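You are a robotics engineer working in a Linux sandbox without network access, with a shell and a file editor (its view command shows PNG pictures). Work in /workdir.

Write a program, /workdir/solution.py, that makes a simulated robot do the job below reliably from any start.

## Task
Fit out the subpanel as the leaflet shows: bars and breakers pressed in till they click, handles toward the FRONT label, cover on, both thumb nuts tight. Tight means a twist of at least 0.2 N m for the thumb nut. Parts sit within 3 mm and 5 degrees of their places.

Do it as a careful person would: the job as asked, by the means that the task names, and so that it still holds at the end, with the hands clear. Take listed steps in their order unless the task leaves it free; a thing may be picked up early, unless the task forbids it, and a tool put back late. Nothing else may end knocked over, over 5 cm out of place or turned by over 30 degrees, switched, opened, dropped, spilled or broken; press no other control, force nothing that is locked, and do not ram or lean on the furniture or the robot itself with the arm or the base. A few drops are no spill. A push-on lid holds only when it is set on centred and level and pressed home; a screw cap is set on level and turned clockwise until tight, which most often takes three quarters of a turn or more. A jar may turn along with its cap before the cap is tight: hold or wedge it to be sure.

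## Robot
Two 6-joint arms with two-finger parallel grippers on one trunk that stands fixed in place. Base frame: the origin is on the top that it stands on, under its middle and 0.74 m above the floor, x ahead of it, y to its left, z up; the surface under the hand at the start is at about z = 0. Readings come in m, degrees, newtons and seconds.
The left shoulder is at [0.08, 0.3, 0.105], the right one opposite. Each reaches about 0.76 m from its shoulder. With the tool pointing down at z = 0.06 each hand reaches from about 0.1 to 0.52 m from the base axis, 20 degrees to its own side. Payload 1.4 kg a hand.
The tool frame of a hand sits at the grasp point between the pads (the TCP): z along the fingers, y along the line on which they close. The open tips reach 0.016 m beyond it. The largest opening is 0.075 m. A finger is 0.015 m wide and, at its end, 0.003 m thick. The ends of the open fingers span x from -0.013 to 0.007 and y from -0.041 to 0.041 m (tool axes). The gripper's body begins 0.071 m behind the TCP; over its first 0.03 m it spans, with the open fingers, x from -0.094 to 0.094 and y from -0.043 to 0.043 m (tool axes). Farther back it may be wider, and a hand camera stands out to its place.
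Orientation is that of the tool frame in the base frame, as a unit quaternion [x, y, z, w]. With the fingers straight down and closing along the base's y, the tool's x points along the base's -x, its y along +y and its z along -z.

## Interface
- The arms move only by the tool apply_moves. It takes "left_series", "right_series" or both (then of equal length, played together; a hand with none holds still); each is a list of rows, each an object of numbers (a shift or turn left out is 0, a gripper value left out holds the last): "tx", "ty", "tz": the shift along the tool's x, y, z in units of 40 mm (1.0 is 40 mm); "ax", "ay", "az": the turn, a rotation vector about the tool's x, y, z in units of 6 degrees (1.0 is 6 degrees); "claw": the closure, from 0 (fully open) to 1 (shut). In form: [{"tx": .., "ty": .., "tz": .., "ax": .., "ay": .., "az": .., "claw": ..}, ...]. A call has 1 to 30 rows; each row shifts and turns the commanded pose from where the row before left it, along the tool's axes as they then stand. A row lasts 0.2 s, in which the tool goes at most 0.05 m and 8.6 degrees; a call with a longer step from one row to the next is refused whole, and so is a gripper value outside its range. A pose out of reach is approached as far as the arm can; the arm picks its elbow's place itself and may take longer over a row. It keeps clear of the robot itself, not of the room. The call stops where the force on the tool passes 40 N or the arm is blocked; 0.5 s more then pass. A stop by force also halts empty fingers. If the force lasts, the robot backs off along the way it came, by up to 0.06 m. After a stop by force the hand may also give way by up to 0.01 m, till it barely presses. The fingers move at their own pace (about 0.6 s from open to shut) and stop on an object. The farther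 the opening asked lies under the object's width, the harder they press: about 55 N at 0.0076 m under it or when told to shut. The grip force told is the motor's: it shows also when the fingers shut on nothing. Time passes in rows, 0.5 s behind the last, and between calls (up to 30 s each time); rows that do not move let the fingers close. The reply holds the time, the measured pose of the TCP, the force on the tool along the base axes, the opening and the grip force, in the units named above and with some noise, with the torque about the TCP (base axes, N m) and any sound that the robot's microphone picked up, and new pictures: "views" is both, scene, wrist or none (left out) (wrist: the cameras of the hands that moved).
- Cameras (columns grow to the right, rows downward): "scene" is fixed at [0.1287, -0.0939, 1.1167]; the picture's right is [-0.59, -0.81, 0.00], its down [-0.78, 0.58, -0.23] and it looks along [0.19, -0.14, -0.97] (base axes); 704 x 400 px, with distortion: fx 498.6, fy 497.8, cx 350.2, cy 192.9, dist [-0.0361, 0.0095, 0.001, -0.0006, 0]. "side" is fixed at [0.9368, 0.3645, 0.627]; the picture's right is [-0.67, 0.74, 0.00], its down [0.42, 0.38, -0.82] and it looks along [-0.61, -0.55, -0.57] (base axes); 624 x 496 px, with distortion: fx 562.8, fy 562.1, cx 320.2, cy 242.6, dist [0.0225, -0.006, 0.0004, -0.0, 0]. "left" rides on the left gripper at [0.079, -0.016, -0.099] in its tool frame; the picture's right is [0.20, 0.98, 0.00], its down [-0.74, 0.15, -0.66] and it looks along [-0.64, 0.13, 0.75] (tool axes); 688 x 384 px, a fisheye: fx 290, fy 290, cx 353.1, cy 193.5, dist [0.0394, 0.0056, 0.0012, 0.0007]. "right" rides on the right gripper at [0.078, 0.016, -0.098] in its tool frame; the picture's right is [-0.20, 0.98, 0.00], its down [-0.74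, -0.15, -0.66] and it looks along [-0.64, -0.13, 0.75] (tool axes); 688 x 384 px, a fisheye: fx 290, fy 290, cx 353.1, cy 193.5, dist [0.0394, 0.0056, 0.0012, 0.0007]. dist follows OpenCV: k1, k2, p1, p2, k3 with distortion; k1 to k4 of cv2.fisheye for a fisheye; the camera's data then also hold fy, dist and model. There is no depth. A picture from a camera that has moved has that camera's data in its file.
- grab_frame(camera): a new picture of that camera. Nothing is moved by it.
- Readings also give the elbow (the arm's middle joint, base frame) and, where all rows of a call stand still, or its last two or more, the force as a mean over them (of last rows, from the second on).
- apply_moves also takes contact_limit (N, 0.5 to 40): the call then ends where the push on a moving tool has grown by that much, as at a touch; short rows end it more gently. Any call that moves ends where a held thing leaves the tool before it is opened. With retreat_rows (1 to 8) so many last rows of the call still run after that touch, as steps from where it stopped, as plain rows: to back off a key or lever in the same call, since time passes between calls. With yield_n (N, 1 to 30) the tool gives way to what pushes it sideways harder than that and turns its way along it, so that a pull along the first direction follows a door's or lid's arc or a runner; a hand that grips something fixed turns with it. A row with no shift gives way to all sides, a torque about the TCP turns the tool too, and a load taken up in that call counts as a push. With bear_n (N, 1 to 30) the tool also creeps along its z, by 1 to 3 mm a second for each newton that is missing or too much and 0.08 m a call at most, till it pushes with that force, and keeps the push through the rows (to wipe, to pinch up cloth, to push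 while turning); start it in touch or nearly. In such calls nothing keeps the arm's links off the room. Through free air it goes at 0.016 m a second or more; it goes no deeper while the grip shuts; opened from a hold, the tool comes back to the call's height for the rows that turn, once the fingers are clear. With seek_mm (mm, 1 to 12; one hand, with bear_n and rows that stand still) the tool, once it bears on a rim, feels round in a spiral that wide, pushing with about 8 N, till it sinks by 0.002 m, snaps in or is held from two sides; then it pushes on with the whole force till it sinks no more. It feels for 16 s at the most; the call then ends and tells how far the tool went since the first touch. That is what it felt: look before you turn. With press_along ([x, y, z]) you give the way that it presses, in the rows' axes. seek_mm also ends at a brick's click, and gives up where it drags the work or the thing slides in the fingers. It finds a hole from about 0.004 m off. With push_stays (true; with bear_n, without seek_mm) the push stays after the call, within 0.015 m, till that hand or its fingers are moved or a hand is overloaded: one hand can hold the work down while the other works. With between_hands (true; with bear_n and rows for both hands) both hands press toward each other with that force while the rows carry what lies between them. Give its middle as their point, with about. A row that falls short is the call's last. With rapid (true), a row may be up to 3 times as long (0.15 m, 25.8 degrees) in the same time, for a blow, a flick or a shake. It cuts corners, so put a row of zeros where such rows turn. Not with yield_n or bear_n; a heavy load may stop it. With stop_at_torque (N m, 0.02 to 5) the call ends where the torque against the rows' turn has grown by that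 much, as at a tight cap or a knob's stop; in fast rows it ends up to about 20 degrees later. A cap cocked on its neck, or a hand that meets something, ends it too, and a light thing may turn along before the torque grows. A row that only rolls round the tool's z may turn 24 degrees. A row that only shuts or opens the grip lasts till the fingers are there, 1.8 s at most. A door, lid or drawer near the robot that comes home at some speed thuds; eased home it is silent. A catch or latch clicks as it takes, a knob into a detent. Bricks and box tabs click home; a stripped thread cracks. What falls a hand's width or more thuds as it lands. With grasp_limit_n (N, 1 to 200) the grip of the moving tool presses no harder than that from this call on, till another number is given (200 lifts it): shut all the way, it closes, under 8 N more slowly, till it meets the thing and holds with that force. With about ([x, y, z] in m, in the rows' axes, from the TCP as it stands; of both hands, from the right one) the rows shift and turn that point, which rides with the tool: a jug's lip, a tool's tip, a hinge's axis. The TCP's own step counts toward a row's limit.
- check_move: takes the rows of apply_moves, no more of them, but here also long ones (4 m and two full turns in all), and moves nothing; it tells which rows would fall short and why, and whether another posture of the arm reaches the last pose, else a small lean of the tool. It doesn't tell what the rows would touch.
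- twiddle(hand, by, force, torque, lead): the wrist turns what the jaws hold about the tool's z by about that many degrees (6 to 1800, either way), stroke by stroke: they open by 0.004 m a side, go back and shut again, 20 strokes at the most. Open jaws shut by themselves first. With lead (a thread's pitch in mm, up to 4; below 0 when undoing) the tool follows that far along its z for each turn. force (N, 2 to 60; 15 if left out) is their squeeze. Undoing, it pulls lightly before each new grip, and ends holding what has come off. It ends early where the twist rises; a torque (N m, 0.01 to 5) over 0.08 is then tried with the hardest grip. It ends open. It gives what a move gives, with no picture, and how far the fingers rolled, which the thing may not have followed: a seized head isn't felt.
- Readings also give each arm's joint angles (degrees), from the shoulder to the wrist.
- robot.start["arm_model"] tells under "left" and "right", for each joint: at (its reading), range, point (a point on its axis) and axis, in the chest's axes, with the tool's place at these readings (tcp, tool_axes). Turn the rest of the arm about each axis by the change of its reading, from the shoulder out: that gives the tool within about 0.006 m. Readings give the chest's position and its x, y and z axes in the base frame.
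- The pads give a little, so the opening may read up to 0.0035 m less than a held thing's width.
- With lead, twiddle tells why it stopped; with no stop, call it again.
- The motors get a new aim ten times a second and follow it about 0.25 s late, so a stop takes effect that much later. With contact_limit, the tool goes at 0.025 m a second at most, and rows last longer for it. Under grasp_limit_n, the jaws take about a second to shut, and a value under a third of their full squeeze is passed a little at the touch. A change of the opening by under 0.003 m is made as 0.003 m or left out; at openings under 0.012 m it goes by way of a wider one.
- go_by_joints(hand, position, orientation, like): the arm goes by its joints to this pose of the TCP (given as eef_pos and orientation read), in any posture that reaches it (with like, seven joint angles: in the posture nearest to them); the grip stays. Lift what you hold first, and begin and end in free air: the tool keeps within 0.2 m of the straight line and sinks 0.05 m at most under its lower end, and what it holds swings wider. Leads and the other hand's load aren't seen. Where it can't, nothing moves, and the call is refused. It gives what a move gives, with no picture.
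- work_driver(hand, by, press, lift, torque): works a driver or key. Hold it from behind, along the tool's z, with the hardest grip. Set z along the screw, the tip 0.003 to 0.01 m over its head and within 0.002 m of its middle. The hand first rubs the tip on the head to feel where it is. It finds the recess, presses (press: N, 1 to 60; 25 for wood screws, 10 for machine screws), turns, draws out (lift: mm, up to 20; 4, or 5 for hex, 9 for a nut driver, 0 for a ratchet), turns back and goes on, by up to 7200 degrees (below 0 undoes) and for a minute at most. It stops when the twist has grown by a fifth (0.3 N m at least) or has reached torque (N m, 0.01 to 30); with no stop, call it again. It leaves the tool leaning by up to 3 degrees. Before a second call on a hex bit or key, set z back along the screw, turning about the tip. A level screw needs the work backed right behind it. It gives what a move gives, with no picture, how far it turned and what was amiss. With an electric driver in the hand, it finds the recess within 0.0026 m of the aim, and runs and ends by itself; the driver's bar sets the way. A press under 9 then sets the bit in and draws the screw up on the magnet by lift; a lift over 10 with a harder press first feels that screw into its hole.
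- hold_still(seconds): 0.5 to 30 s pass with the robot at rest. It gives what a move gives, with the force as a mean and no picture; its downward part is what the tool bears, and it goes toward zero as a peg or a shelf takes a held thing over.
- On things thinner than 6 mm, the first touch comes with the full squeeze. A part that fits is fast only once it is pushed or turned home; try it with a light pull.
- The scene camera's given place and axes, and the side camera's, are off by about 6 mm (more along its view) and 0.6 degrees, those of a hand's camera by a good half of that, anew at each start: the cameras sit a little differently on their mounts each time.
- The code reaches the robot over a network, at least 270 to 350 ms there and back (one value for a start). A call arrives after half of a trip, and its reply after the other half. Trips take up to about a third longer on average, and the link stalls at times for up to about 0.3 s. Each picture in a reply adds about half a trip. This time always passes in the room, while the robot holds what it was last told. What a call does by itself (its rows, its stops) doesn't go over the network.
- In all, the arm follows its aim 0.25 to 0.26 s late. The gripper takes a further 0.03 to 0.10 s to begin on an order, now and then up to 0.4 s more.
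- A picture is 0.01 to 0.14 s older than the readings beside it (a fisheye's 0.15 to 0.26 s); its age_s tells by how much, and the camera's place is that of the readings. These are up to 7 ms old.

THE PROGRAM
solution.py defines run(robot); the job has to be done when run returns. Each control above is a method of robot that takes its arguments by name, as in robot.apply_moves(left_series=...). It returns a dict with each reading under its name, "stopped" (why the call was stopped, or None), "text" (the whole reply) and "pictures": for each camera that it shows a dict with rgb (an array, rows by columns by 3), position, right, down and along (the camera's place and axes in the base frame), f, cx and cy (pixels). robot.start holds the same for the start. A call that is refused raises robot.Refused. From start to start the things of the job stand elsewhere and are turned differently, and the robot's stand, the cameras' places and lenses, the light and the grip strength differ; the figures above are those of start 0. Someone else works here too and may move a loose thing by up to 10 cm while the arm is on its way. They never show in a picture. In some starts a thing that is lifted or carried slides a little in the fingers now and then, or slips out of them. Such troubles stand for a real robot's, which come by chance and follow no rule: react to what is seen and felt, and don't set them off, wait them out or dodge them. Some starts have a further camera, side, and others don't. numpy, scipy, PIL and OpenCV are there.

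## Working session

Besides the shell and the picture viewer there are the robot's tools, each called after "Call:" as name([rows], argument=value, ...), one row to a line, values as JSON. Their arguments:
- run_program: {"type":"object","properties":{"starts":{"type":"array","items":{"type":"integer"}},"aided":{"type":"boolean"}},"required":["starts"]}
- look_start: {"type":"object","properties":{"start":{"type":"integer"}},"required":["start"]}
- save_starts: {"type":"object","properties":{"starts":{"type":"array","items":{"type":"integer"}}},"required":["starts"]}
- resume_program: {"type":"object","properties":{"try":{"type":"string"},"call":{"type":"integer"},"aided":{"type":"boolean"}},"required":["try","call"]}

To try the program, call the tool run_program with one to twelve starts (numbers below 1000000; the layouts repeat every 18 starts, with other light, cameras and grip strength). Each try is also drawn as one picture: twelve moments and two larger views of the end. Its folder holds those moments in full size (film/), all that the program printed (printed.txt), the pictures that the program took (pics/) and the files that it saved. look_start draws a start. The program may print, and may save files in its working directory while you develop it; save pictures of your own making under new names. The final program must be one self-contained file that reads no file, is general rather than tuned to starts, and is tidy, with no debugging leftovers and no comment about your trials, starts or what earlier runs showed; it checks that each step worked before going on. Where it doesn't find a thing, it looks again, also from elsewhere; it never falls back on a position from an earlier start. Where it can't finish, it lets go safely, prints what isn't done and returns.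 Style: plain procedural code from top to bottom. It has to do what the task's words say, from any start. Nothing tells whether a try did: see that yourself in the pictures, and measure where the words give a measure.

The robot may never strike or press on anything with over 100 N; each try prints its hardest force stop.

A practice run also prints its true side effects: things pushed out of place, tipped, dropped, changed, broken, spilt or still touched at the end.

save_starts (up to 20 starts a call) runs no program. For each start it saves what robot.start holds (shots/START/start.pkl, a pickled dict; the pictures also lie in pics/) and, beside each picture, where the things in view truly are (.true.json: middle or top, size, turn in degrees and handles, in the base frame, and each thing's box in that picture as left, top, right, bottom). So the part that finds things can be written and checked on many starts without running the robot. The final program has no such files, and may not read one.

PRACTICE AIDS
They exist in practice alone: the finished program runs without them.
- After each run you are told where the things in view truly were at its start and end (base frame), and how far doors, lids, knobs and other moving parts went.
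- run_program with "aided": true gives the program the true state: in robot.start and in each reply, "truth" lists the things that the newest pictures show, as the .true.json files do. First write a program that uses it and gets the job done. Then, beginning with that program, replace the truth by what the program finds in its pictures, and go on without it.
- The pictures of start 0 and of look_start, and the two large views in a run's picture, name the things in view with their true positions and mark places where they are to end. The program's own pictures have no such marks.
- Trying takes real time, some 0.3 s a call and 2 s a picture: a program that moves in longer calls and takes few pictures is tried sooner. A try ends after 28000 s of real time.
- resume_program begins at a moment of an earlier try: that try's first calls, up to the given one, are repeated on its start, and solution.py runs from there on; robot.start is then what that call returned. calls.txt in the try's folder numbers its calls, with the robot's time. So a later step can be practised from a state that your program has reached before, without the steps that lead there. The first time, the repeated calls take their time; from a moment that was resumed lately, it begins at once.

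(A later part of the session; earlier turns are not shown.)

```bash
cd /workdir; cat src/40*.py src/50*.py
```

```text
# ---------------------------------------------------------------- seeing

MODEL_ERROR = spread(0.2, 0.2, 0.2, 0.1, 0.1, 0.1)
FISHEYE_RADIUS = 335
GOOD_FIT, SURE_FIT = 0.42, 0.52


def project(picture, points):
    """Pixels of points given in the camera's frame."""
    x, y, z = np.moveaxis(np.asarray(points), -1, 0)
    k = picture["dist"]
    if picture["model"] == "fisheye":
        radius = np.hypot(x, y) + 1e-12
        angle = np.arctan2(radius, z)
        t = angle * angle
        scale = angle * (1 + t * (k[0] + t * (k[1] + t * (k[2] + t * k[3])))) / radius
        u, v = x * scale, y * scale
    else:
        a, b = np.clip(x / np.maximum(z, 1e-3), -2, 2), np.clip(y / np.maximum(z, 1e-3), -2, 2)
        r = a * a + b * b
        scale = 1 + r * (k[0] + r * (k[1] + r * k[4]))
        u = a * scale + 2 * k[2] * a * b + k[3] * (r + 2 * a * a)
        v = b * scale + k[2] * (r + 2 * b * b) + 2 * k[3] * a * b
    return np.stack([picture["f"] * u + picture["cx"], picture["fy"] * v + picture["cy"]], -1)


def sight_lines(picture, pixels):
    """Unit rays, in the camera's frame, through pixels."""
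    centre, focal = np.array([picture["cx"], picture["cy"]]), np.array([picture["f"], picture["fy"]])
    flat = (pixels - centre) / focal
    for _ in range(4):
        if picture["model"] == "fisheye":
            angle = norm(flat, axis=-1, keepdims=True)
            rays = np.concatenate([flat * np.sinc(angle / np.pi), np.cos(angle)], -1)
        else:
            rays = np.concatenate([flat, np.ones_like(flat[..., :1])], -1)
        flat = flat + 0.93 * (pixels - project(picture, rays)) / focal
    return rays / norm(rays, axis=-1, keepdims=True)


def in_picture(picture, pixels, margin=4):
    height, width = picture["rgb"].shape[:2]
    u, v = np.moveaxis(pixels, -1, 0)
    inside = (u > margin) & (u < width - 1 - margin) & (v > margin) & (v < height - 1 - margin)
    if picture["model"] == "fisheye":
        inside &= np.hypot(u - picture["cx"], v - picture["cy"]) < FISHEYE_RADIUS - margin
    return inside


def scenery(camera, without=()):
    """The grippers and the known things, each with its pose in the camera; and the table's pose there."""
    from_base = inv(where(camera))
    frames = [f for f in [*arms.values(), *things] if not f.get("lost") and not any(f is w for w in without)]
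    return {"table": from_base, "bodies": [(frame, from_base @ where(frame)) for frame in frames]}


def cast(scene, rays):
    """For each ray: the distance to what it meets, which body and solid that is, its colour and its normal."""
    up = scene["table"][:3, Z]
    depth = (up @ scene["table"][:3, 3]) / np.minimum(rays @ up, -1e-3) + 2e-4
    body, part = np.full(len(rays), -1), np.full(len(rays), -1)
    colour, normal = np.tile(np.array(TABLE, float), (len(rays), 1)), np.tile(up, (len(rays), 1))
    for number, (frame, pose) in enumerate(scene["bodies"]):
        shape, eye = frame["shape"], inv(pose)[:3, 3]
        local = rays @ pose[:3, :3]
        near = np.flatnonzero(passes_near(local, (shape["middle"] - eye)[None], shape["radius"])[:, 0])
        hits = passes_near(local[near], shape["middles"] - eye, shape["radii"])
        for k in np.flatnonzero(hits.any(0)):
            planes, i = shape["solids"][k]["planes"], near[hits[:, k]]
            rate = local[i] @ planes[:, :3].T + 1e-12
            reach = -(planes[:, :3] @ eye + planes[:, 3]) / rate
            entries = np.where(rate < 0, reach, -np.inf)
            entry = entries.max(1)
            met = (entry < np.where(rate > 0, reach, np.inf).min(1)) & (entry > 0) & (entry < depth[i])
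            i = i[met]
            depth[i], body[i], part[i], colour[i] = entry[met], number, k, shape["solids"][k]["colour"]
            normal[i] = planes[entries[met].argmax(1), :3] @ pose[:3, :3].T
    return depth, body, part, colour, normal


def passes_near(rays, centres, radii):
    """Which rays meet which spheres."""
    outside = (centres ** 2).sum(1) - radii ** 2
    return rays @ centres.T > np.where(outside > 0, np.sqrt(np.abs(outside)), -9.0)


def outline(picture, scene, frame, pose, gap=3.0):
    """Points on the frame's edges that should show in the picture, with the change of colour across each.

    Where that change is slight or one side is a mirror, its sign can't be foretold; brass keeps only its hue.
    """
    shape = frame["shape"]
    scene = {"table": scene["table"], "bodies": [(frame, pose)] + [b for b in scene["bodies"] if b[0] is not frame]}
    ends = project(picture, transform(pose, shape["edges"]))
    lengths = norm(ends[:, 1] - ends[:, 0], axis=1)
    counts = np.clip(np.round(lengths / gap), lengths > 0.7, 150).astype(int)
    edge = np.repeat(np.arange(len(counts)), counts)
    along = (np.arange(len(edge)) - np.repeat(np.cumsum(counts) - counts, counts) + 0.5) / counts[edge]
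    run = shape["edges"][edge, 1] - shape["edges"][edge, 0]
    points = shape["edges"][edge, 0] + run * along[:, None]
    seen = transform(pose, points)
    pixels = project(picture, seen)
    inside = in_picture(picture, pixels) & (seen[:, Z] > 0.01)
    points, run, seen, pixels, edge = (a[inside] for a in (points, run, seen, pixels, edge))
    across = (project(picture, transform(pose, points + run * 1e-3)) - pixels)[:, ::-1] * (1, -1)
    across /= norm(across, axis=1, keepdims=True) + 1e-12
    step = 1.2 if picture["model"] == "fisheye" else 0.6
    rays = sight_lines(picture, np.concatenate([pixels - step * across, pixels + step * across, pixels]))
    depth, body, part, colour, normal = (a.reshape(3, len(points), *a.shape[1:]) for a in cast(scene, rays))
    distance = norm(seen, axis=1)
    own = (body[:2] == 0) & (part[:2] == shape["owner"][edge])
    grippers = [k for k, (other, _) in enumerate(scene["bodies"]) if k and "joints" in other]
    shown = (depth[2] > distance - 0.0012) & own.any(0) & (own | (depth[:2] > distance - 0.012)).all(0)
    shown &= ~np.isin(body, grippers).any(0)
    repainted = (np.abs(colour[0] - colour[1]).max(1) > 10) | (body[0] != body[1])
    shown &= repainted | ((normal[0] * normal[1]).sum(1) < 0.7)
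    if "joints" in frame:
        shown &= (body[:2] != 0).any(0) & (points[:, Z] > -0.03)
    lit = colour * (0.72 + 0.28 * normal @ scene["table"][:3, Z])[..., None]
    contrast = lit[1] - lit[0]
    contrast -= 0.75 * contrast.mean(1, keepdims=True) * (colour[:2] == BRASS).all(-1).any(0)[:, None]
    strength = norm(contrast, axis=1)
    mirror = (colour[:2] == SILVER).all(-1).any(0)
    trust = np.where(mirror & (body[0] != body[1]), 0.7, np.clip(strength / 80, 0.3, 1))
    return {"points": points[shown], "pixels": pixels[shown], "across": across[shown], "trust": trust[shown],
            "hue": (contrast / (strength[:, None] + 1e-6))[shown], "signed": (strength > 60 + 70 * mirror)[shown]}


def pixel_slopes(picture, pose, points):
    """How each point's pixel moves with each entry of a twist in the thing's own frame."""
    here = project(picture, transform(pose, points))
    return np.stack([(project(picture, transform(pose @ from_twist(step * 1e-5), points)) - here) / 1e-5
                     for step in np.eye(6)], -1)


def colour_slopes(picture, blur):
    """The picture's colour gradients, relative to its local brightness, at one blur."""
    if ("slopes", blur) not in picture:
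        soft = cv2.GaussianBlur(picture["rgb"].astype(np.float32), (0, 0), blur)
        both = np.concatenate([cv2.Sobel(soft, -1, 1, 0), cv2.Sobel(soft, -1, 0, 1)], 2)
        picture["slopes", blur] = (both * (blur * 0.31) / (soft.mean(2, keepdims=True) + 25)).reshape(-1, 6)
    return picture["slopes", blur]


def edge_score(picture, edges, pixels, blur):
    """How well the picture's gradients agree with the edges, for many sets of pixels to lay them on."""
    height, width = picture["rgb"].shape[:2]
    hue, across = np.where(edges["signed"][:, None], edges["hue"], 0.58), edges["across"]
    wanted = np.concatenate([hue * across[:, :1], hue * across[:, 1:]], 1).astype(np.float32)
    u, v = np.moveaxis(np.clip(np.rint(pixels), 0, (width - 1, height - 1)).astype(np.int32), -1, 0)
    found = np.einsum("knc,nc->kn", colour_slopes(picture, blur)[v * width + u], wanted)
    return np.where(edges["signed"], np.clip(found, -0.1, 0.45), np.minimum(np.abs(found), 0.25)).mean(1)


def search(picture, edges, slopes, tries):
    """Annealed random search for the unit-normal parameters that lay the edges best on the picture's."""
    random = np.random.default_rng(0)
    chosen = random.permutation(np.flatnonzero(edges["trust"] >= min(0.55, np.quantile(edges["trust"], 0.7))))[:200]
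    edges = {key: values[chosen] for key, values in edges.items()}
    across, slopes = edges["across"], slopes[chosen]
    moves = np.einsum("nc,ncp->np", across, slopes)
    guesses = np.r_[np.zeros((1, 6)), random.normal(size=(tries, 6))]
    finest = np.clip(np.sqrt((moves ** 2).sum(1).mean()) / 2, 1.3, 3.0)
    for stage, blur in enumerate(np.minimum([3, 3, 2, 2, 1.3, 1.3], np.ceil(finest) if finest > 1.3 else 1.3)):
        pixels = edges["pixels"] + (guesses @ slopes.reshape(-1, 6).T).reshape(len(guesses), -1, 2)
        score = edge_score(picture, edges, pixels, blur) - 0.002 * (guesses ** 2).sum(1)
        best = guesses[np.argsort(-score)[:30 - 5 * stage]]
        scatter = np.linalg.cholesky(inv(3 * np.eye(6) + moves.T @ moves / len(moves) * 3.7 / blur ** 2))
        copies = np.repeat(best, 400 // len(best), 0)
        guesses = np.r_[best, copies + random.normal(size=copies.shape) @ scatter.T]
    return best[0]


def match_edges(picture, edges, reach):
    """For each edge point: how far across it the picture's edge lies, and how clear that edge is (0 to 1)."""
    if "soft" not in picture:
        picture["soft"] = cv2.GaussianBlur(picture["rgb"].astype(np.float32), (0, 0), 0.6)
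    steps = np.arange(-reach - 0.5, reach + 0.51, 0.5)
    across = edges["across"][:, None]
    line = edges["pixels"][:, None] + across * steps[:, None]
    profile = sum(cv2.remap(picture["soft"], (line + aside * across[..., ::-1] * (1, -1)).astype(np.float32), None,
                            cv2.INTER_LINEAR, borderMode=cv2.BORDER_REPLICATE) for aside in (-1, 0, 1)) / 3
    change = profile[:, 2:] - profile[:, :-2]
    response = np.where(edges["signed"][:, None], np.einsum("nsc,nc->ns", change, edges["hue"]), norm(change, axis=2))
    response /= profile[:, 1:-1].mean(2) + 25
    before, middle, after = response[:, :-2], response[:, 1:-1], response[:, 2:]
    peaks = (middle >= after) & (middle > before)
    best = np.where(peaks, middle * np.exp(-(steps[2:-2] / reach) ** 2), -1).argmax(1)[:, None]
    a, b, c, peak = (np.take_along_axis(v, best, 1)[:, 0] for v in (before, middle, after, peaks))
    offset = steps[2:-2][best[:, 0]] + 0.5 * np.clip(0.5 * (a - c) / np.minimum(a - 2 * b + c, -1e-6), -0.5, 0.5)
    return offset, np.clip((b - 0.03) / 0.12, 0, 1) * peak


def fit_pose(picture, scene, frame, guess, prior):
    """The pose in the camera at which the frame's edges agree best with the picture and with the prior.

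    Its "support" is the share of the edges that the picture confirms. None if too little of it is in view.
    """
    gap = np.clip(frame["shape"]["radius"] * picture["f"] / norm(transform(guess, frame["shape"]["middle"])) / 35, 1.5, 5)
    pose, edges = guess, outline(picture, scene, frame, guess, gap)
    if len(edges["points"]) < 20:
        return None
    scatter = np.linalg.cholesky(prior) * 1.3
    slopes = pixel_slopes(picture, pose, edges["points"]) @ scatter
    doubt = np.sqrt((slopes ** 2).sum((1, 2)).mean())
    if doubt > 1.5:
        pose = pose @ from_twist(scatter @ search(picture, edges, slopes, int(np.clip(15 * doubt ** 2, 300, 3000))))
    firmness = inv(prior)
    for reach in (3.0, 2.0, 1.5):
        if doubt > 1.5 and reach > 1.5:
            edges = outline(picture, scene, frame, pose, gap)
            if len(edges["points"]) < 20:
                return None
        edges["pixels"] = project(picture, transform(pose, edges["points"]))
        offset, clarity = match_edges(picture, edges, reach)
        trust = edges["trust"]
        moves = np.einsum("nc,ncp->np", edges["across"], pixel_slopes(picture, pose, edges["points"]))
        strayed, step = to_twist(inv(guess) @ pose), np.zeros(6)
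        for _ in range(4):
            miss = offset - moves @ step
            weight = trust * clarity / (1 + (3 * miss / reach) ** 2)
            information = moves.T * weight * min(1, 40 / max(weight.sum(), 1)) / 0.4 ** 2
            step = np.linalg.solve(information @ moves + firmness, information @ offset - firmness @ strayed)
        pose = pose @ from_twist(step)
    agreed = np.minimum(2 * clarity, 1) * (np.abs(offset - moves @ step) < 0.8)
    strayed = to_twist(inv(guess) @ pose)
    return {"pose": pose, "prior": prior, "posterior": inv(information @ moves + firmness),
            "support": agreed @ trust ** 2 / (trust ** 2).sum(), "count": (trust ** 2).sum() * gap,
            "surprise": np.sqrt(strayed @ firmness @ strayed), "edges": edges, "agreed": agreed}


def measure(picture, camera, frame, slack=0.0):
    """Fit a frame where the filter expects it, give or take some slack."""
    guess, slope = relative(frame, camera)
    prior = slope @ belief["covariance"] @ slope.T + MODEL_ERROR + slack
    return fit_pose(picture, scenery(camera), frame, guess, prior)


def sight(picture, camera, frame, slack=None):
    """Measure a frame and, if the fit is good, learn from it. Returns the fit, or None if it isn't in view.

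    With slack, a frame that fits clearly better a little off its place is taken to have slid there.
    """
    fit = measure(picture, camera, frame)
    if fit and slack is not None and (fit["support"] < 0.85 or fit["surprise"] > 4):
        slid = measure(picture, camera, frame, slack)
        if slid and slid["support"] > max(fit["support"] + 0.06 * (fit["surprise"] < 4), SURE_FIT):
            loosen(frame, slack)
            fit = slid
    if fit:
        fit["good"] = fit["support"] > GOOD_FIT and fit["surprise"] < 6
        if fit["good"]:
            learn(frame, camera, fit)
    return fit


# ---------------------------------------------------------------- room to move in

CELL = 0.002
MAP_CORNER = np.array([-0.3, -0.9])
MAP_SIZE = (560, 860)
room = {"fixed": np.zeros(MAP_SIZE, np.float32), "ground": [], "in vain": [], "calibrated": False, "surveyed": False}


def cells(points):
    """Map indices under points."""
    index = np.rint(np.nan_to_num((points[..., :2] - MAP_CORNER) / CELL)).astype(int)
    return np.clip(index[..., 0], 0, MAP_SIZE[0] - 1), np.clip(index[..., 1], 0, MAP_SIZE[1] - 1)


def draw_blocks(blocks):
    """Height map of convex blocks, each given by its corners."""
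    heights = np.zeros(MAP_SIZE, np.float32)
    for corners in sorted(blocks, key=lambda c: c[:, Z].max()):
        footprint = cv2.convexHull(np.rint((corners[:, :2] - MAP_CORNER)[:, ::-1] / CELL * 16).astype(np.int32))
        cv2.fillConvexPoly(heights, footprint, float(corners[:, Z].max()), shift=4)
    return heights


def widen(heights, radius):
    size = 2 * round(radius / CELL) + 1
    return cv2.dilate(heights, cv2.getStructuringElement(cv2.MORPH_ELLIPSE, (size, size)))


def map_things(without=None):
    """The heights of the known things."""
    blocks = []
    for thing in things:
        if thing is not without and not thing["lost"] and not is_held(thing):
            pose = where(thing)
            blocks += [transform(pose, s["points"]) for s in thing["shape"]["solids"]]
    return draw_blocks(blocks)


def height_map(without=None):
    """The heights of all that stands on the table."""
    return np.maximum(room["fixed"], map_things(without))


def is_held(thing):
    return any(arm["holds"] is thing for arm in arms.values())


def hand_points(hand, width):
    """Points, in the tool frame, on the fingers, the gripper's body, its motor and its camera."""
    depths = [section[0] for section in FINGER_SECTIONS]
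    points = []
    for z in (15.9, 10, 3, -5, -14, -24, -35, -47, -60):
        x0, x1, y0, y1 = (np.interp(-z, np.negative(depths), [section[i][j] for section in FINGER_SECTIONS])
                          for i in (1, 2) for j in (0, 1))
        points += [(x, s * (500 * width + y), z) for x in np.linspace(x0, x1, int((x1 - x0) / 16) + 2)
                   for y in ((y1,) if z > -20 else (y0, y1)) for s in (-1, 1)]
    points += itertools.product(np.linspace(-94, 12, 6), np.linspace(-45, 45, 5), (-71,))
    points += itertools.product((-94, -60), (-45, 0, 45), (-101,))
    points += [(a - 44, b, z) for a, b in circle(38, 8) for z in (-130, -165, -200)]
    points += itertools.product((66, 98), -16 * SIDE[hand] + np.array([-15, 15]), (-88, -122))
    points += [(x, -10 * SIDE[hand], -104) for x in (15, 40)]
    return np.array(points) / 1000


def part_points(shape):
    """Points spread along a shape's longer edges."""
    points = []
    for a, b in shape["edges"]:
        if norm(b - a) > 0.008:
            points += list(np.linspace(a, b, int(norm(b - a) / 0.02) + 2))
    return np.array(points)[np.unique(np.round(np.array(points) / 0.008), axis=0, return_index=True)[1]]


def load_points(arm, width):
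    """Points, in the tool frame, on a hand and on what it holds."""
    part = arm["holds"]
    held = transform(part["pose"], part_points(part["shape"])) if part else np.zeros((0, 3))
    return np.r_[hand_points(arm["hand"], width), held]


def headroom(heights, poses, points):
    """For each pose, the least height of the points over what is under them."""
    placed = transform(poses, points)
    return (placed[..., Z] - heights[cells(placed)]).min(-1)


def arm_headroom(arm, joints, heights):
    """The same for the forearm and the wrist."""
    chain = links(arm["hand"], joints)
    elbow, wrist, hand = (chain[k][..., :3, 3] for k in (2, 3, 4))
    placed = np.stack([hand, wrist, (2 * wrist + elbow) / 3, (wrist + 2 * elbow) / 3], -2)
    outside = norm(placed[..., :2] - shoulder(arm["hand"])[:2], axis=-1) > 0.12
    return np.where(outside, placed[..., Z] - 0.045 - heights[cells(placed)], 1.0).min(-1)


def self_clearance(arm, joints, points):
    """How much farther the hand's points are from the upper arm and the shoulder than the robot demands."""
    chain = links(arm["hand"], joints)
    x, y, z = np.moveaxis(transform(inv(chain[1]) @ chain[-1], points), -1, 0)
    along = np.clip(z, 0, UPPER_ARM)
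    return (np.sqrt(x * x + y * y + (z - along) ** 2) - 0.058 + 0.2 * np.minimum(along, 0.1)).min(-1)


def raised(arm, pose, rise):
    """Joint readings with the tool so much higher, leaning outward only as far as it must; None if it can't be."""
    outward = pose[:2, 3] - shoulder(arm["hand"])[:2]
    heading = spin(Z, np.degrees(np.arctan2(outward[1], outward[0])))
    leans = heading @ spin(Y, -np.arange(0.0, min(60, 1 + 400 * rise), 1.5)) @ inv(heading)
    joints = joints_for(arm, shift(*pose[:3, 3] + (0, 0, rise)) @ leans @ shift(*-pose[:3, 3]) @ pose)
    fine = np.flatnonzero(room_in_joints(joints) > (1.5 if rise else -2))
    return joints[fine[0]] if len(fine) else None


def between(start, end, step=0.015, turn=4.0):
    """Poses along the straight way from one pose to another, without the first."""
    distance, angle = apart(start, end)
    twist = to_twist(inv(start) @ end)
    count = int(max(distance / step, angle / turn)) + 1
    return np.array([start @ from_twist(twist * k / count) for k in range(1, count + 1)])


def find_way(arm, goal, rise=0.0):
    """Joint readings that take the tool up, across and down to so much above a goal; None if no way is clear."""
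    heights = widen(height_map(), 0.016)
    points = load_points(arm, arm["width"])
    here = where(arm)
    best, best_gap = None, 0.004
    for level in np.arange(min(here[Z, 3], goal[Z, 3] + rise), 0.4, 0.02):
        climbs = max(level - here[Z, 3], 0.0), max(level - goal[Z, 3], rise)
        tops = raised(arm, here, climbs[0]), raised(arm, goal, climbs[1])
        if tops[0] is None or tops[1] is None:
            continue
        across = np.linspace(*tops, int((np.abs(tops[1] - tops[0]) / (2, 2, 2, 4, 4, 6)).max()) + 2)
        gap = min(headroom(heights, tool_at(arm, across), points).min(), arm_headroom(arm, across, heights).min(),
                  0.015 + self_clearance(arm, across, points).min())
        if gap > best_gap:
            best, best_gap = (climbs, across), gap
        if best_gap > 0.02:
            break
    if best is None or raised(arm, goal, rise) is None:
        return None
    climbs, across = best
    up = [raised(arm, here, height) for height in np.arange(0.015, climbs[0], 0.015)]
    down = [raised(arm, goal, height) for height in np.arange(rise, climbs[1] - 0.003, 0.015)[::-1]]
    return np.array([joints for joints in [*up, *across[0 if climbs[0] else 1:], *down] if joints is not None])
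```

```bash
cd /workdir; cat src/55*.py src/60*.py src/75*.py
```

```text
# ---------------------------------------------------------------- moving

UNLOADED = np.zeros(6)
DOWNWARD = np.array([0, 0, -1.0, 0, 0, 0])


class Setback(Exception):
    """A step did not go as planned."""


def claw_for(width):
    return float(np.clip(1 - width / 0.075, 0, 1))


def lose(thing):
    """Give up a thing's place, and keep above wherever it may be till the table has been surveyed again."""
    around = np.c_[circle(0.13 + thing["shape"]["radius"], 12) + where(thing)[:2, 3], np.full(12, 0.08)]
    room.update(fixed=np.maximum(room["fixed"], draw_blocks([around])), surveyed=False)
    for other in things:
        other["lost"] |= other is thing or other["parent"] is thing
    for arm in arms.values():
        if arm["holds"] is thing:
            arm["holds"] = None
            reset_frame(thing, None, where(thing), MODEL_ERROR)


def follow(arm, reply):
    """Take in a reply. Where the robot has dropped the pose that it was told, aim on from where it stands."""
    take_readings(reply)
    if reply["stopped"]:
        arm["aim"] = read_tool(reply, arm["hand"])
    elif "out of reach" in reply["text"]:
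        arm["aim"] = forward(arm["hand"], arm["joints"] + arm["sag"])
    for sound in re.findall("snap|click|pop", " ".join(re.findall("heard:.*", reply["text"]))):
        arm["latched"] = sound != "pop"
    if arm["holds"] and arm["width"] < 0.5 * arm["grasp"]["width"]:
        lose(arm["holds"])
        raise Setback("a part has slipped out of the fingers")


def send(robot, arm, aims, claw=None, still=0, **options):
    """Command the tool through these poses, one row each. Returns the last reply."""
    rows = []
    for aim in [*aims, *[aims[-1] if len(aims) else arm["aim"]] * still]:
        twist = to_twist(inv(arm["aim"]) @ aim)
        rows.append(dict(zip(("tx", "ty", "tz", "ax", "ay", "az"),
                             map(float, np.r_[twist[:3] / 0.04, np.degrees(twist[3:]) / 6]))))
        arm["aim"] = aim
    if claw is not None:
        rows[0]["claw"] = claw
    while rows:
        now, rows = rows[:30], rows[30:]
        reply = robot.apply_moves(**{arm["hand"] + "_series": now}, **options)
        follow(arm, reply)
        if reply["stopped"] or "out of reach" in reply["text"]:
            break
    return reply


def paced(arm, commands, step):
    """Poses for joint commands, spaced evenly by at most a step a row and eased at both ends."""
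    start = inverse(arm["hand"], arm["aim"])
    path = np.r_[[start if np.isfinite(start).all() else arm["joints"]], commands]
    path = np.concatenate([path[:1]] + [np.linspace(a, b, int(np.abs(b - a).max() / 3) + 2)[1:]
                                        for a, b in zip(path, path[1:])])
    poses = forward(arm["hand"], path)
    moves = np.array([apart(a, b) for a, b in zip(poses, poses[1:])])
    length = np.r_[0, np.cumsum(np.maximum(moves[:, 0] / step, moves[:, 1] / min(7.5, 400 * step)) + 1e-9)]
    strides = np.r_[0.5, np.ones(int(length[-1])), 0.5, 0.2]
    marks = np.cumsum(strides) / strides.sum() * length[-1]
    return forward(arm["hand"], np.array([np.interp(marks, length, column) for column in path.T]).T)


def move(robot, arm, way, step=0.035, load=None, **options):
    """Take the joints through these readings, making up for their sag and friction.

    With load (force and torque about the TCP in base axes, one or one for each reading) the tool bears on what
    it touches. Without, it is in free air, and how far it falls short is remembered as sag.
    """
    way = np.atleast_2d(way)
    heading = np.clip(np.diff(np.r_[[arm["joints"]], way], axis=0) / 0.04, -1, 1)
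    commands = way + arm["sag"] + STICTION * heading
    if load is not None:
        commands = commands + load @ jacobian(arm["hand"], way[-1]) / STIFFNESS
    commands = np.clip(commands, JOINT_LOW + (0, 0, 15, 0, 0, 0) + 0.3, JOINT_HIGH - 0.3)
    reply = send(robot, arm, paced(arm, commands, step), **options)
    if load is None and not reply["stopped"]:
        miss = commands[-1] - STICTION * heading[-1] - arm["sag"] - arm["joints"]
        arm["sag"] = np.clip(arm["sag"] + miss * np.abs(heading[-1]), -5, 5)
    return reply


def glide(robot, arm, goal, step=0.012, **options):
    """Move the tool straight to a pose."""
    way = joints_for(arm, between(where(arm), goal))
    if room_in_joints(way[-1]) < -2:
        raise Setback("a pose is out of reach")
    return move(robot, arm, way[np.isfinite(way).all(1)], step, **options)


def lift(robot, arm, rise, **options):
    """Raise the tool straight up, leaning it only as far as the joints demand."""
    here = where(arm)
    way = [raised(arm, here, height) for height in np.linspace(0, rise, int(rise / 0.012) + 2)[1:]]
    return move(robot, arm, [joints for joints in way if joints is not None] or arm["joints"], 0.015, **options)


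def travel(robot, arm, goal, rise=0.0, **options):
    """Take the tool to a pose, or to so much above it, by a way that is clear of everything."""
    way = find_way(arm, goal, rise)
    if way is None:
        raise Setback("no clear way was found")
    reply = move(robot, arm, way, **options)
    if reply["stopped"]:
        raise Setback("the arm was stopped on its way: " + str(reply["stopped"]))
    if apart(where(arm), tool_at(arm, way[-1]))[0] > 0.04:
        raise Setback("the arm did not get to where it was sent")
    return reply


def slack_of(thing):
    """How far a thing may have slid, in the fingers or on what it rests on, since it was last seen."""
    if is_held(thing):
        return about_tcp(thing["pose"], 3, 0.3, 3, 1, 6, 1)
    turn = 0.01 if is_round(thing["kind"], where(thing)) else 0.25 / thing["shape"]["radius"]
    return on_table(where(thing), 4, turn) + spread(1, 1, 1.5, turn / 4, turn / 4, 0.01)


def is_central(thing, camera):
    """Whether a thing lies well within a hand camera's view."""
    x, y, z = transform(relative(thing, camera)[0], thing["shape"]["middle"])
    return abs(x) < 1.3 * z + thing["shape"]["radius"] / 3 and abs(y) < 0.6 * z + thing["shape"]["radius"] / 3


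def look(robot, arm, wanted=()):
    """Take a picture with the hand's camera and learn from all that it shows. Returns it and the wanted fits."""
    picture = send(robot, arm, [], still=1, views="wrist")["pictures"][arm["hand"]]
    camera = cameras[arm["hand"]]
    if not arm["holds"] and arm["width"] > 0.01:
        sight(picture, camera, arm)
    fits = [sight(picture, camera, thing, slack_of(thing)) for thing in wanted]
    fits = [fit if not fit or fit["good"] else sight(picture, camera, thing, 12 * slack_of(thing))
            for thing, fit in zip(wanted, fits)]
    others = [t for t in things if not t["lost"] and not any(t is w for w in wanted) and is_central(t, camera)]
    for thing in sorted(others, key=lambda t: norm(relative(t, camera)[0][:3, 3]) / t["shape"]["radius"])[:4 - len(wanted)]:
        sight(picture, camera, thing)
    return picture, fits


# ---------------------------------------------------------------- grasps and seats

FINGERTIP = 0.0156
BARS = ("brass", "silver")


def depth_inside(shape, points):
    """How deep the deepest of the points lies in a shape; negative if all are outside."""
    return max(-(points @ s["planes"][:, :3].T + s["planes"][:, 3]).max(1).min() for s in shape["solids"])


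def grasps_about(kind, pinch, width, tilts, depths, final=-1):
    """Grasps that close along the y axis of a frame in the part, tilted about it, each as deep as it may go.

    Those tilted by no more than final will do to set the part into its seat.
    """
    grasps, opening = [], min(width + 0.017, 0.075)
    fingers = hand_points("right", opening)
    for tilt, flip in itertools.product(tilts, (0, 180)):
        for depth in depths if abs(tilt) < 20 or kind in PAINT else depths[-1:]:
            pose = pinch @ spin(Y, tilt) @ spin(Z, flip) @ DOWN @ shift(z=depth / 1000 - FINGERTIP)
            if depth_inside(SHAPES[kind], transform(pose, fingers)) < -0.0019:
                grasps.append({"pose": pose, "width": width, "opening": opening, "final": abs(tilt) <= final})
                break
    return grasps


def grasps_for(kind):
    steep = [s * t for s in (-1, 1) for t in (10, 20, 30, 36, 42, 48, 55)]
    if kind in PAINT:
        width = 2 * SHAPES[kind]["points"][:, X].max()
        nose = grasps_about(kind, shift(z=0.0505), 0.044, [0, *steep, -70, 70, -90, 90], (8, 7, 6, 5, 4), 0)
        for grasp in nose[:2]:  # off the middle, so that the fingers' flare clears the next breaker
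            grasp["pose"] = grasp["pose"] @ shift(0.003)
        flanks = grasps_about(kind, shift(z=0.03) @ spin(Z, 90), width, range(-180, 180, 45), (6,))
        for s, (y, height) in itertools.product((-1, 1), ((0.014, 0.056), (0.0315, 0.04), (-0.0315, 0.04))):
            pinch = shift(s * (width / 2 - 0.0118), y, height / 2) @ spin(X, 90) @ spin(Y, s * 90)
            flanks += grasps_about(kind, pinch, height, (0, -25, 25), (5,))
        return nose + flanks
    if kind == "nut":
        return [grasp for turn in range(0, 180, 30) for grasp in grasps_about(
            kind, shift(z=0.01) @ spin(Z, turn), 0.025, (0, -12, 12, -24, 24, -45, 45, -135, 135, 180), (5, 3), 0)]
    if kind == "cover":
        return [grasp for y in (-0.0585, 0.0585)
                for grasp in grasps_about(kind, shift(0, y, 0.011), 0.012, (0,), (5,), 0)]
    return (grasps_about(kind, shift(z=0.009), 0.01, [0, *steep, -140, 140, 180], (4, 2), 30)
            + grasps_about(kind, shift(0.0055, 0, 0.0082) @ spin(X, 90), 0.0165,
                           [side + t for side in (0, 180) for t in (0, *steep)], (3, 0)))


def list_seats():
    """Where each part belongs in the enclosure, in the order of the leaflet's steps."""
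    places = [("brass", 0, shift(-0.03, -0.062, 0.0302)), ("silver", 0, shift(0.03, 0.062, 0.0302))]
    slots = 0
    for colour in BREAKER_ROW:
        wide = 2 if colour == "green" else 1
        places.append((colour, 1, shift((slots + wide / 2 - 6) * SLOT_PITCH / 1000, 0, 0.01)))
        slots += wide
    places += [("cover", 2, shift(z=0.052)), ("nut", 3, shift(-0.15, -0.064, 0.055)), ("nut", 3, shift(0.15, 0.064, 0.055))]
    return [{"kind": kind, "step": step, "pose": pose, "part": None, "done": False, "failures": []}
            for kind, step, pose in places]


GRASPS = {kind: [{**grasp, "number": number} for number, grasp in enumerate(grasps_for(kind))]
          for kind in SHAPES if kind != "enclosure"}


# ---------------------------------------------------------------- planning
# A part goes to its seat at once where one grasp suits both ends. Else it is first set down, turned,
# tipped up or nearer, as often as it takes.

BAR_CORNER = np.array([0.04, 0.0049, 0.0])
SKEWS = np.array([0.0, -6, 6, -12, 12, -18, 18])
PINCH = shift(z=0.011)  # where the fingertips bear, in the tool frame
STOP_COST = 1.2


def is_due(part):
    """Whether a part belongs to the leaflet's first unfinished step."""
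    step = min(seat["step"] for seat in seats if not seat["done"])
    return any(seat["kind"] == part["kind"] and seat["step"] == step for seat in seats)


def tipped(goal, pitch, roll, inset=(0, 0, 0), yaw=0.0):
    """A bar's pose in the enclosure, tipped up about its leading corner, which lies so far inside and above its place."""
    signs = goal["corner"]
    corner = BAR_CORNER * signs
    return (goal["seat"]["pose"] @ shift(*corner + np.multiply(inset, (0, 0, 1) - signs))
            @ spin(Z, yaw * signs[X] * signs[Y]) @ spin(Y, pitch * signs[X]) @ spin(X, -roll * signs[Y])
            @ shift(*-corner) @ goal["turn"])


def way_in(goal):
    """Poses in the enclosure through which a part has to pass."""
    pose, kind = goal["pose"], goal["seat"]["kind"]
    if kind in BARS:
        return [pose, tipped(goal, 6, 15), tipped(goal, 6, 15, (0, 0, 0.02))]
    if kind == "nut":
        return [shift(z=0.025) @ pose, pose @ spin(Z, -120)]
    return [pose, shift(z=0.06 if kind in PAINT else 0.03) @ pose]


def seat_goals(part):
    """The open seats for a part, each with every turn in which it may sit there.

    A bar may go in with either end first; the signs of its leading corner say which. That corner faces the breakers.
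    """
    turns = {"nut": range(0, 360, 30), "brass": (0, 180), "silver": (0, 180)}.get(part["kind"], (0,))
    if part["kind"] == "cover":
        turns = (180 * ((inv(where(enclosure())) @ where(part))[X, X] < 0),)
    return [{"seat": seat, "turn": spin(Z, turn), "pose": seat["pose"] @ spin(Z, turn),
             "corner": np.array([end, -np.sign(seat["pose"][Y, 3]), 0.0])}
            for seat in seats if seat["kind"] == part["kind"] and not seat["part"]
            for turn in turns for end in ((1, -1) if part["kind"] in BARS else (1,))]


def resting_places(part):
    """Poses in which a part could be set down: on free spots among places where things have been seen to stand."""
    ground = np.array(room["ground"] + [shoulder(hand)[:2] for hand in SIDE])
    table = widen(draw_blocks([np.c_[ground, np.ones(len(ground))]]), 0.03) > 0
    clearance = cv2.distanceTransform((table & (height_map(part) == 0)).astype(np.uint8), cv2.DIST_L2, 5) * CELL
    spots = places_around((0.33, 0), (0.2, 0.7), 0.01)
    reach = np.min([norm(spots - shoulder(hand)[:2], axis=1) for hand in SIDE], 0)
    merits = np.minimum(clearance[cells(spots)], 0.09) - norm(spots - where(part)[:2, 3], axis=1) / 20
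    merits[(clearance[cells(spots)] < part["shape"]["radius"] + 0.008) | (reach < 0.15) | (reach > 0.45)] = -1
    for other in loose_parts():
        merits[(norm(spots - where(other)[:2, 3], axis=1) < 0.13) & is_due(other) & (not is_due(part))] = -1
    chosen = []
    while len(chosen) < 30 and merits.max() > -1:
        chosen.append(spots[merits.argmax()])
        merits[norm(spots - chosen[-1], axis=1) < 0.045] = -1
    return np.array([shift(*spot) @ spin(Z, yaw) @ stance for spot in chosen for yaw in range(0, 360, 20)
                     for stance in STANCES[part["kind"]]]).reshape(-1, 4, 4)


def obstacles(part):
    """Height maps with ever wider margins, each with the cost of cutting into it."""
    heights = height_map(part)
    return [(widen(heights, margin), price) for margin, price in ((0.003, np.inf), (0.007, 0.8), (0.014, 0.3))]


def tool_costs(arm, poses, points, maps, elbow_room=0.015):
    """What it costs to have the hand at these poses: more where it is cramped, infinite where it can't be."""
    costs = np.where(np.abs(poses[:, Z, Y]) < 0.35, np.arccos(np.clip(-poses[:, Z, Z], -1, 1)) / 2, np.inf)
    costs[poses[:, Z, 3] + (poses[:, Z, :3] @ points.T).min(1) < 0.001] = np.inf
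    fine = np.flatnonzero(np.isfinite(costs))
    if len(fine):
        joints = joints_for(arm, poses[fine])
        spare = room_in_joints(joints)
        costs[fine] += np.where(spare > 1.5, 0.008 * np.maximum(12 - spare, 0) ** 2, np.inf)
        fine, joints = fine[spare > 1.5], joints[spare > 1.5]
        spare = self_clearance(arm, joints, points) - elbow_room
        costs[fine] += np.where(spare > 0, 70 * np.maximum(0.02 - spare, 0), np.inf)
        for heights, price in maps:
            gaps = np.minimum(headroom(heights, poses[fine], points), arm_headroom(arm, joints, heights))
            costs[fine[gaps < 0.001]] += price
    return costs


def table_costs(arm, grasp, poses, maps):
    """What it costs to take up or set down a part at each of these poses with a grasp."""
    return tool_costs(arm, poses @ grasp["pose"], hand_points(arm["hand"], grasp["opening"]), maps)


def seat_costs(arm, grasp, goals, maps):
    """What it costs to put a part into each of these seats with a grasp."""
    if not grasp["final"] or not goals:
        return np.full(len(goals), np.inf)
    poses = where(enclosure()) @ np.array([way_in(goal) for goal in goals])
    points = hand_points(arm["hand"], grasp["width"])
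    costs = tool_costs(arm, poses.reshape(-1, 4, 4) @ grasp["pose"], points[points[:, Z] < -0.03], maps, -0.005)
    reach = norm(poses[:, 0, :2, 3] - shoulder(arm["hand"])[:2], axis=1)
    tried = [penalty(goal["seat"], arm, grasp) for goal in goals]
    return costs.reshape(len(goals), -1).max(1) + 2 * np.abs(reach - 0.25) + tried


def penalty(subject, arm, grasp):
    """What speaks against an arm and a grasp, where they have failed with this part or seat before."""
    return sum(0.3 * (hand == arm["hand"]) * (1 + 2 * (number == grasp["number"])) for hand, number in subject["failures"])


def skewed(grasp):
    """The grasp, and the same with the fingers leaning sideways, which reaches farther."""
    return grasp["pose"] @ PINCH @ spin(X, SKEWS) @ shift(z=-np.abs(SKEWS) * 1e-4) @ inv(PINCH)


def is_thin(grasp):
    """Whether shutting the fingers rolls a part into line with them."""
    return grasp["width"] < 0.02


def prospects(part, maps, at_once):
    """What is left to do with a part: from each way of holding it, with or without a stop, and from each resting place."""
    goals = seat_goals(part)
    ways = [(arm, grasp) for arm in arms.values() for grasp in GRASPS[part["kind"]] if grasp["final"] or not at_once]
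    places = np.zeros((0, 4, 4)) if at_once else resting_places(part)
    resting = np.array([table_costs(arm, grasp, places, maps) for arm, grasp in ways])
    onward = seating = np.array([seat_costs(arm, grasp, goals, maps).min(initial=np.inf) for arm, grasp in ways])
    for _ in range(4):
        from_places = STOP_COST + (resting + onward[:, None]).min(0)
        stopping = (resting + from_places).min(1, initial=np.inf)
        onward = np.minimum(seating, stopping)
    return {"ways": ways, "seating": seating, "stopping": stopping, "places": places, "from places": from_places}


def plan_for(part, at_once):
    """The cheapest way to begin with a part: its arm, its grasp, and how the fingers lean."""
    maps = obstacles(part)
    ahead = prospects(part, maps, at_once)
    totals = []
    for (arm, grasp), seating, stopping in zip(ahead["ways"], ahead["seating"], ahead["stopping"]):
        straight = (is_thin(grasp) | (np.abs(SKEWS) < 10)) & is_due(part)
        totals.append(table_costs(arm, {**grasp, "pose": skewed(grasp)}, where(part), maps) + np.abs(SKEWS) / 12
                      + penalty(part, arm, grasp) + 0.3 * is_parked(arm) + np.where(straight, min(seating, stopping), stopping))
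    way, skew = np.unravel_index(np.argmin(totals), np.shape(totals))
    arm, grasp = ahead["ways"][way]
    return {"cost": np.min(totals), "part": part, "arm": arm, "grasp": grasp, "approach": skewed(grasp)[skew]}


def choose_plan(parts):
    """The plan to follow next for one of these parts; None if no hand can get at any of them."""
    for at_once, limit in ((True, STOP_COST + 0.3), (False, np.inf)):
        best = min((plan_for(part, at_once) for part in parts), key=lambda plan: plan["cost"], default=None)
        if best and best["cost"] < limit:
            return best
    return None


def grasp_in_use(arm):
    """The grasp as the part truly lies in the fingers; it is final only if it is close to one that is."""
    pose = inv(arm["holds"]["pose"])
    misses = [np.hypot(*np.divide(apart(pose, grasp["pose"]), (0.008, 14))) for grasp in GRASPS[arm["holds"]["kind"]]]
    nearest = GRASPS[arm["holds"]["kind"]][np.argmin(misses)]
    return {**nearest, "pose": pose, "final": nearest["final"] and min(misses) < 1}


def choose_goal(arm):
    """Where to take the held part: a seat with its turn, or else a pose on the table."""
    part, grasp = arm["holds"], grasp_in_use(arm)
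    goals, maps = seat_goals(part) if is_due(part) else [], obstacles(part)
    costs = seat_costs(arm, grasp, goals, maps)
    if costs.min(initial=np.inf) > STOP_COST:
        ahead = prospects(part, maps, at_once=False)
        stops = table_costs(arm, grasp, ahead["places"], maps) + np.minimum(ahead["from places"], 50)
        goals += [{"seat": None, "pose": place} for place in ahead["places"]]
        costs = np.r_[costs, stops]
    return goals[costs.argmin()] if np.isfinite(costs.min(initial=np.inf)) else {"seat": None, "pose": part["taken from"]}
```

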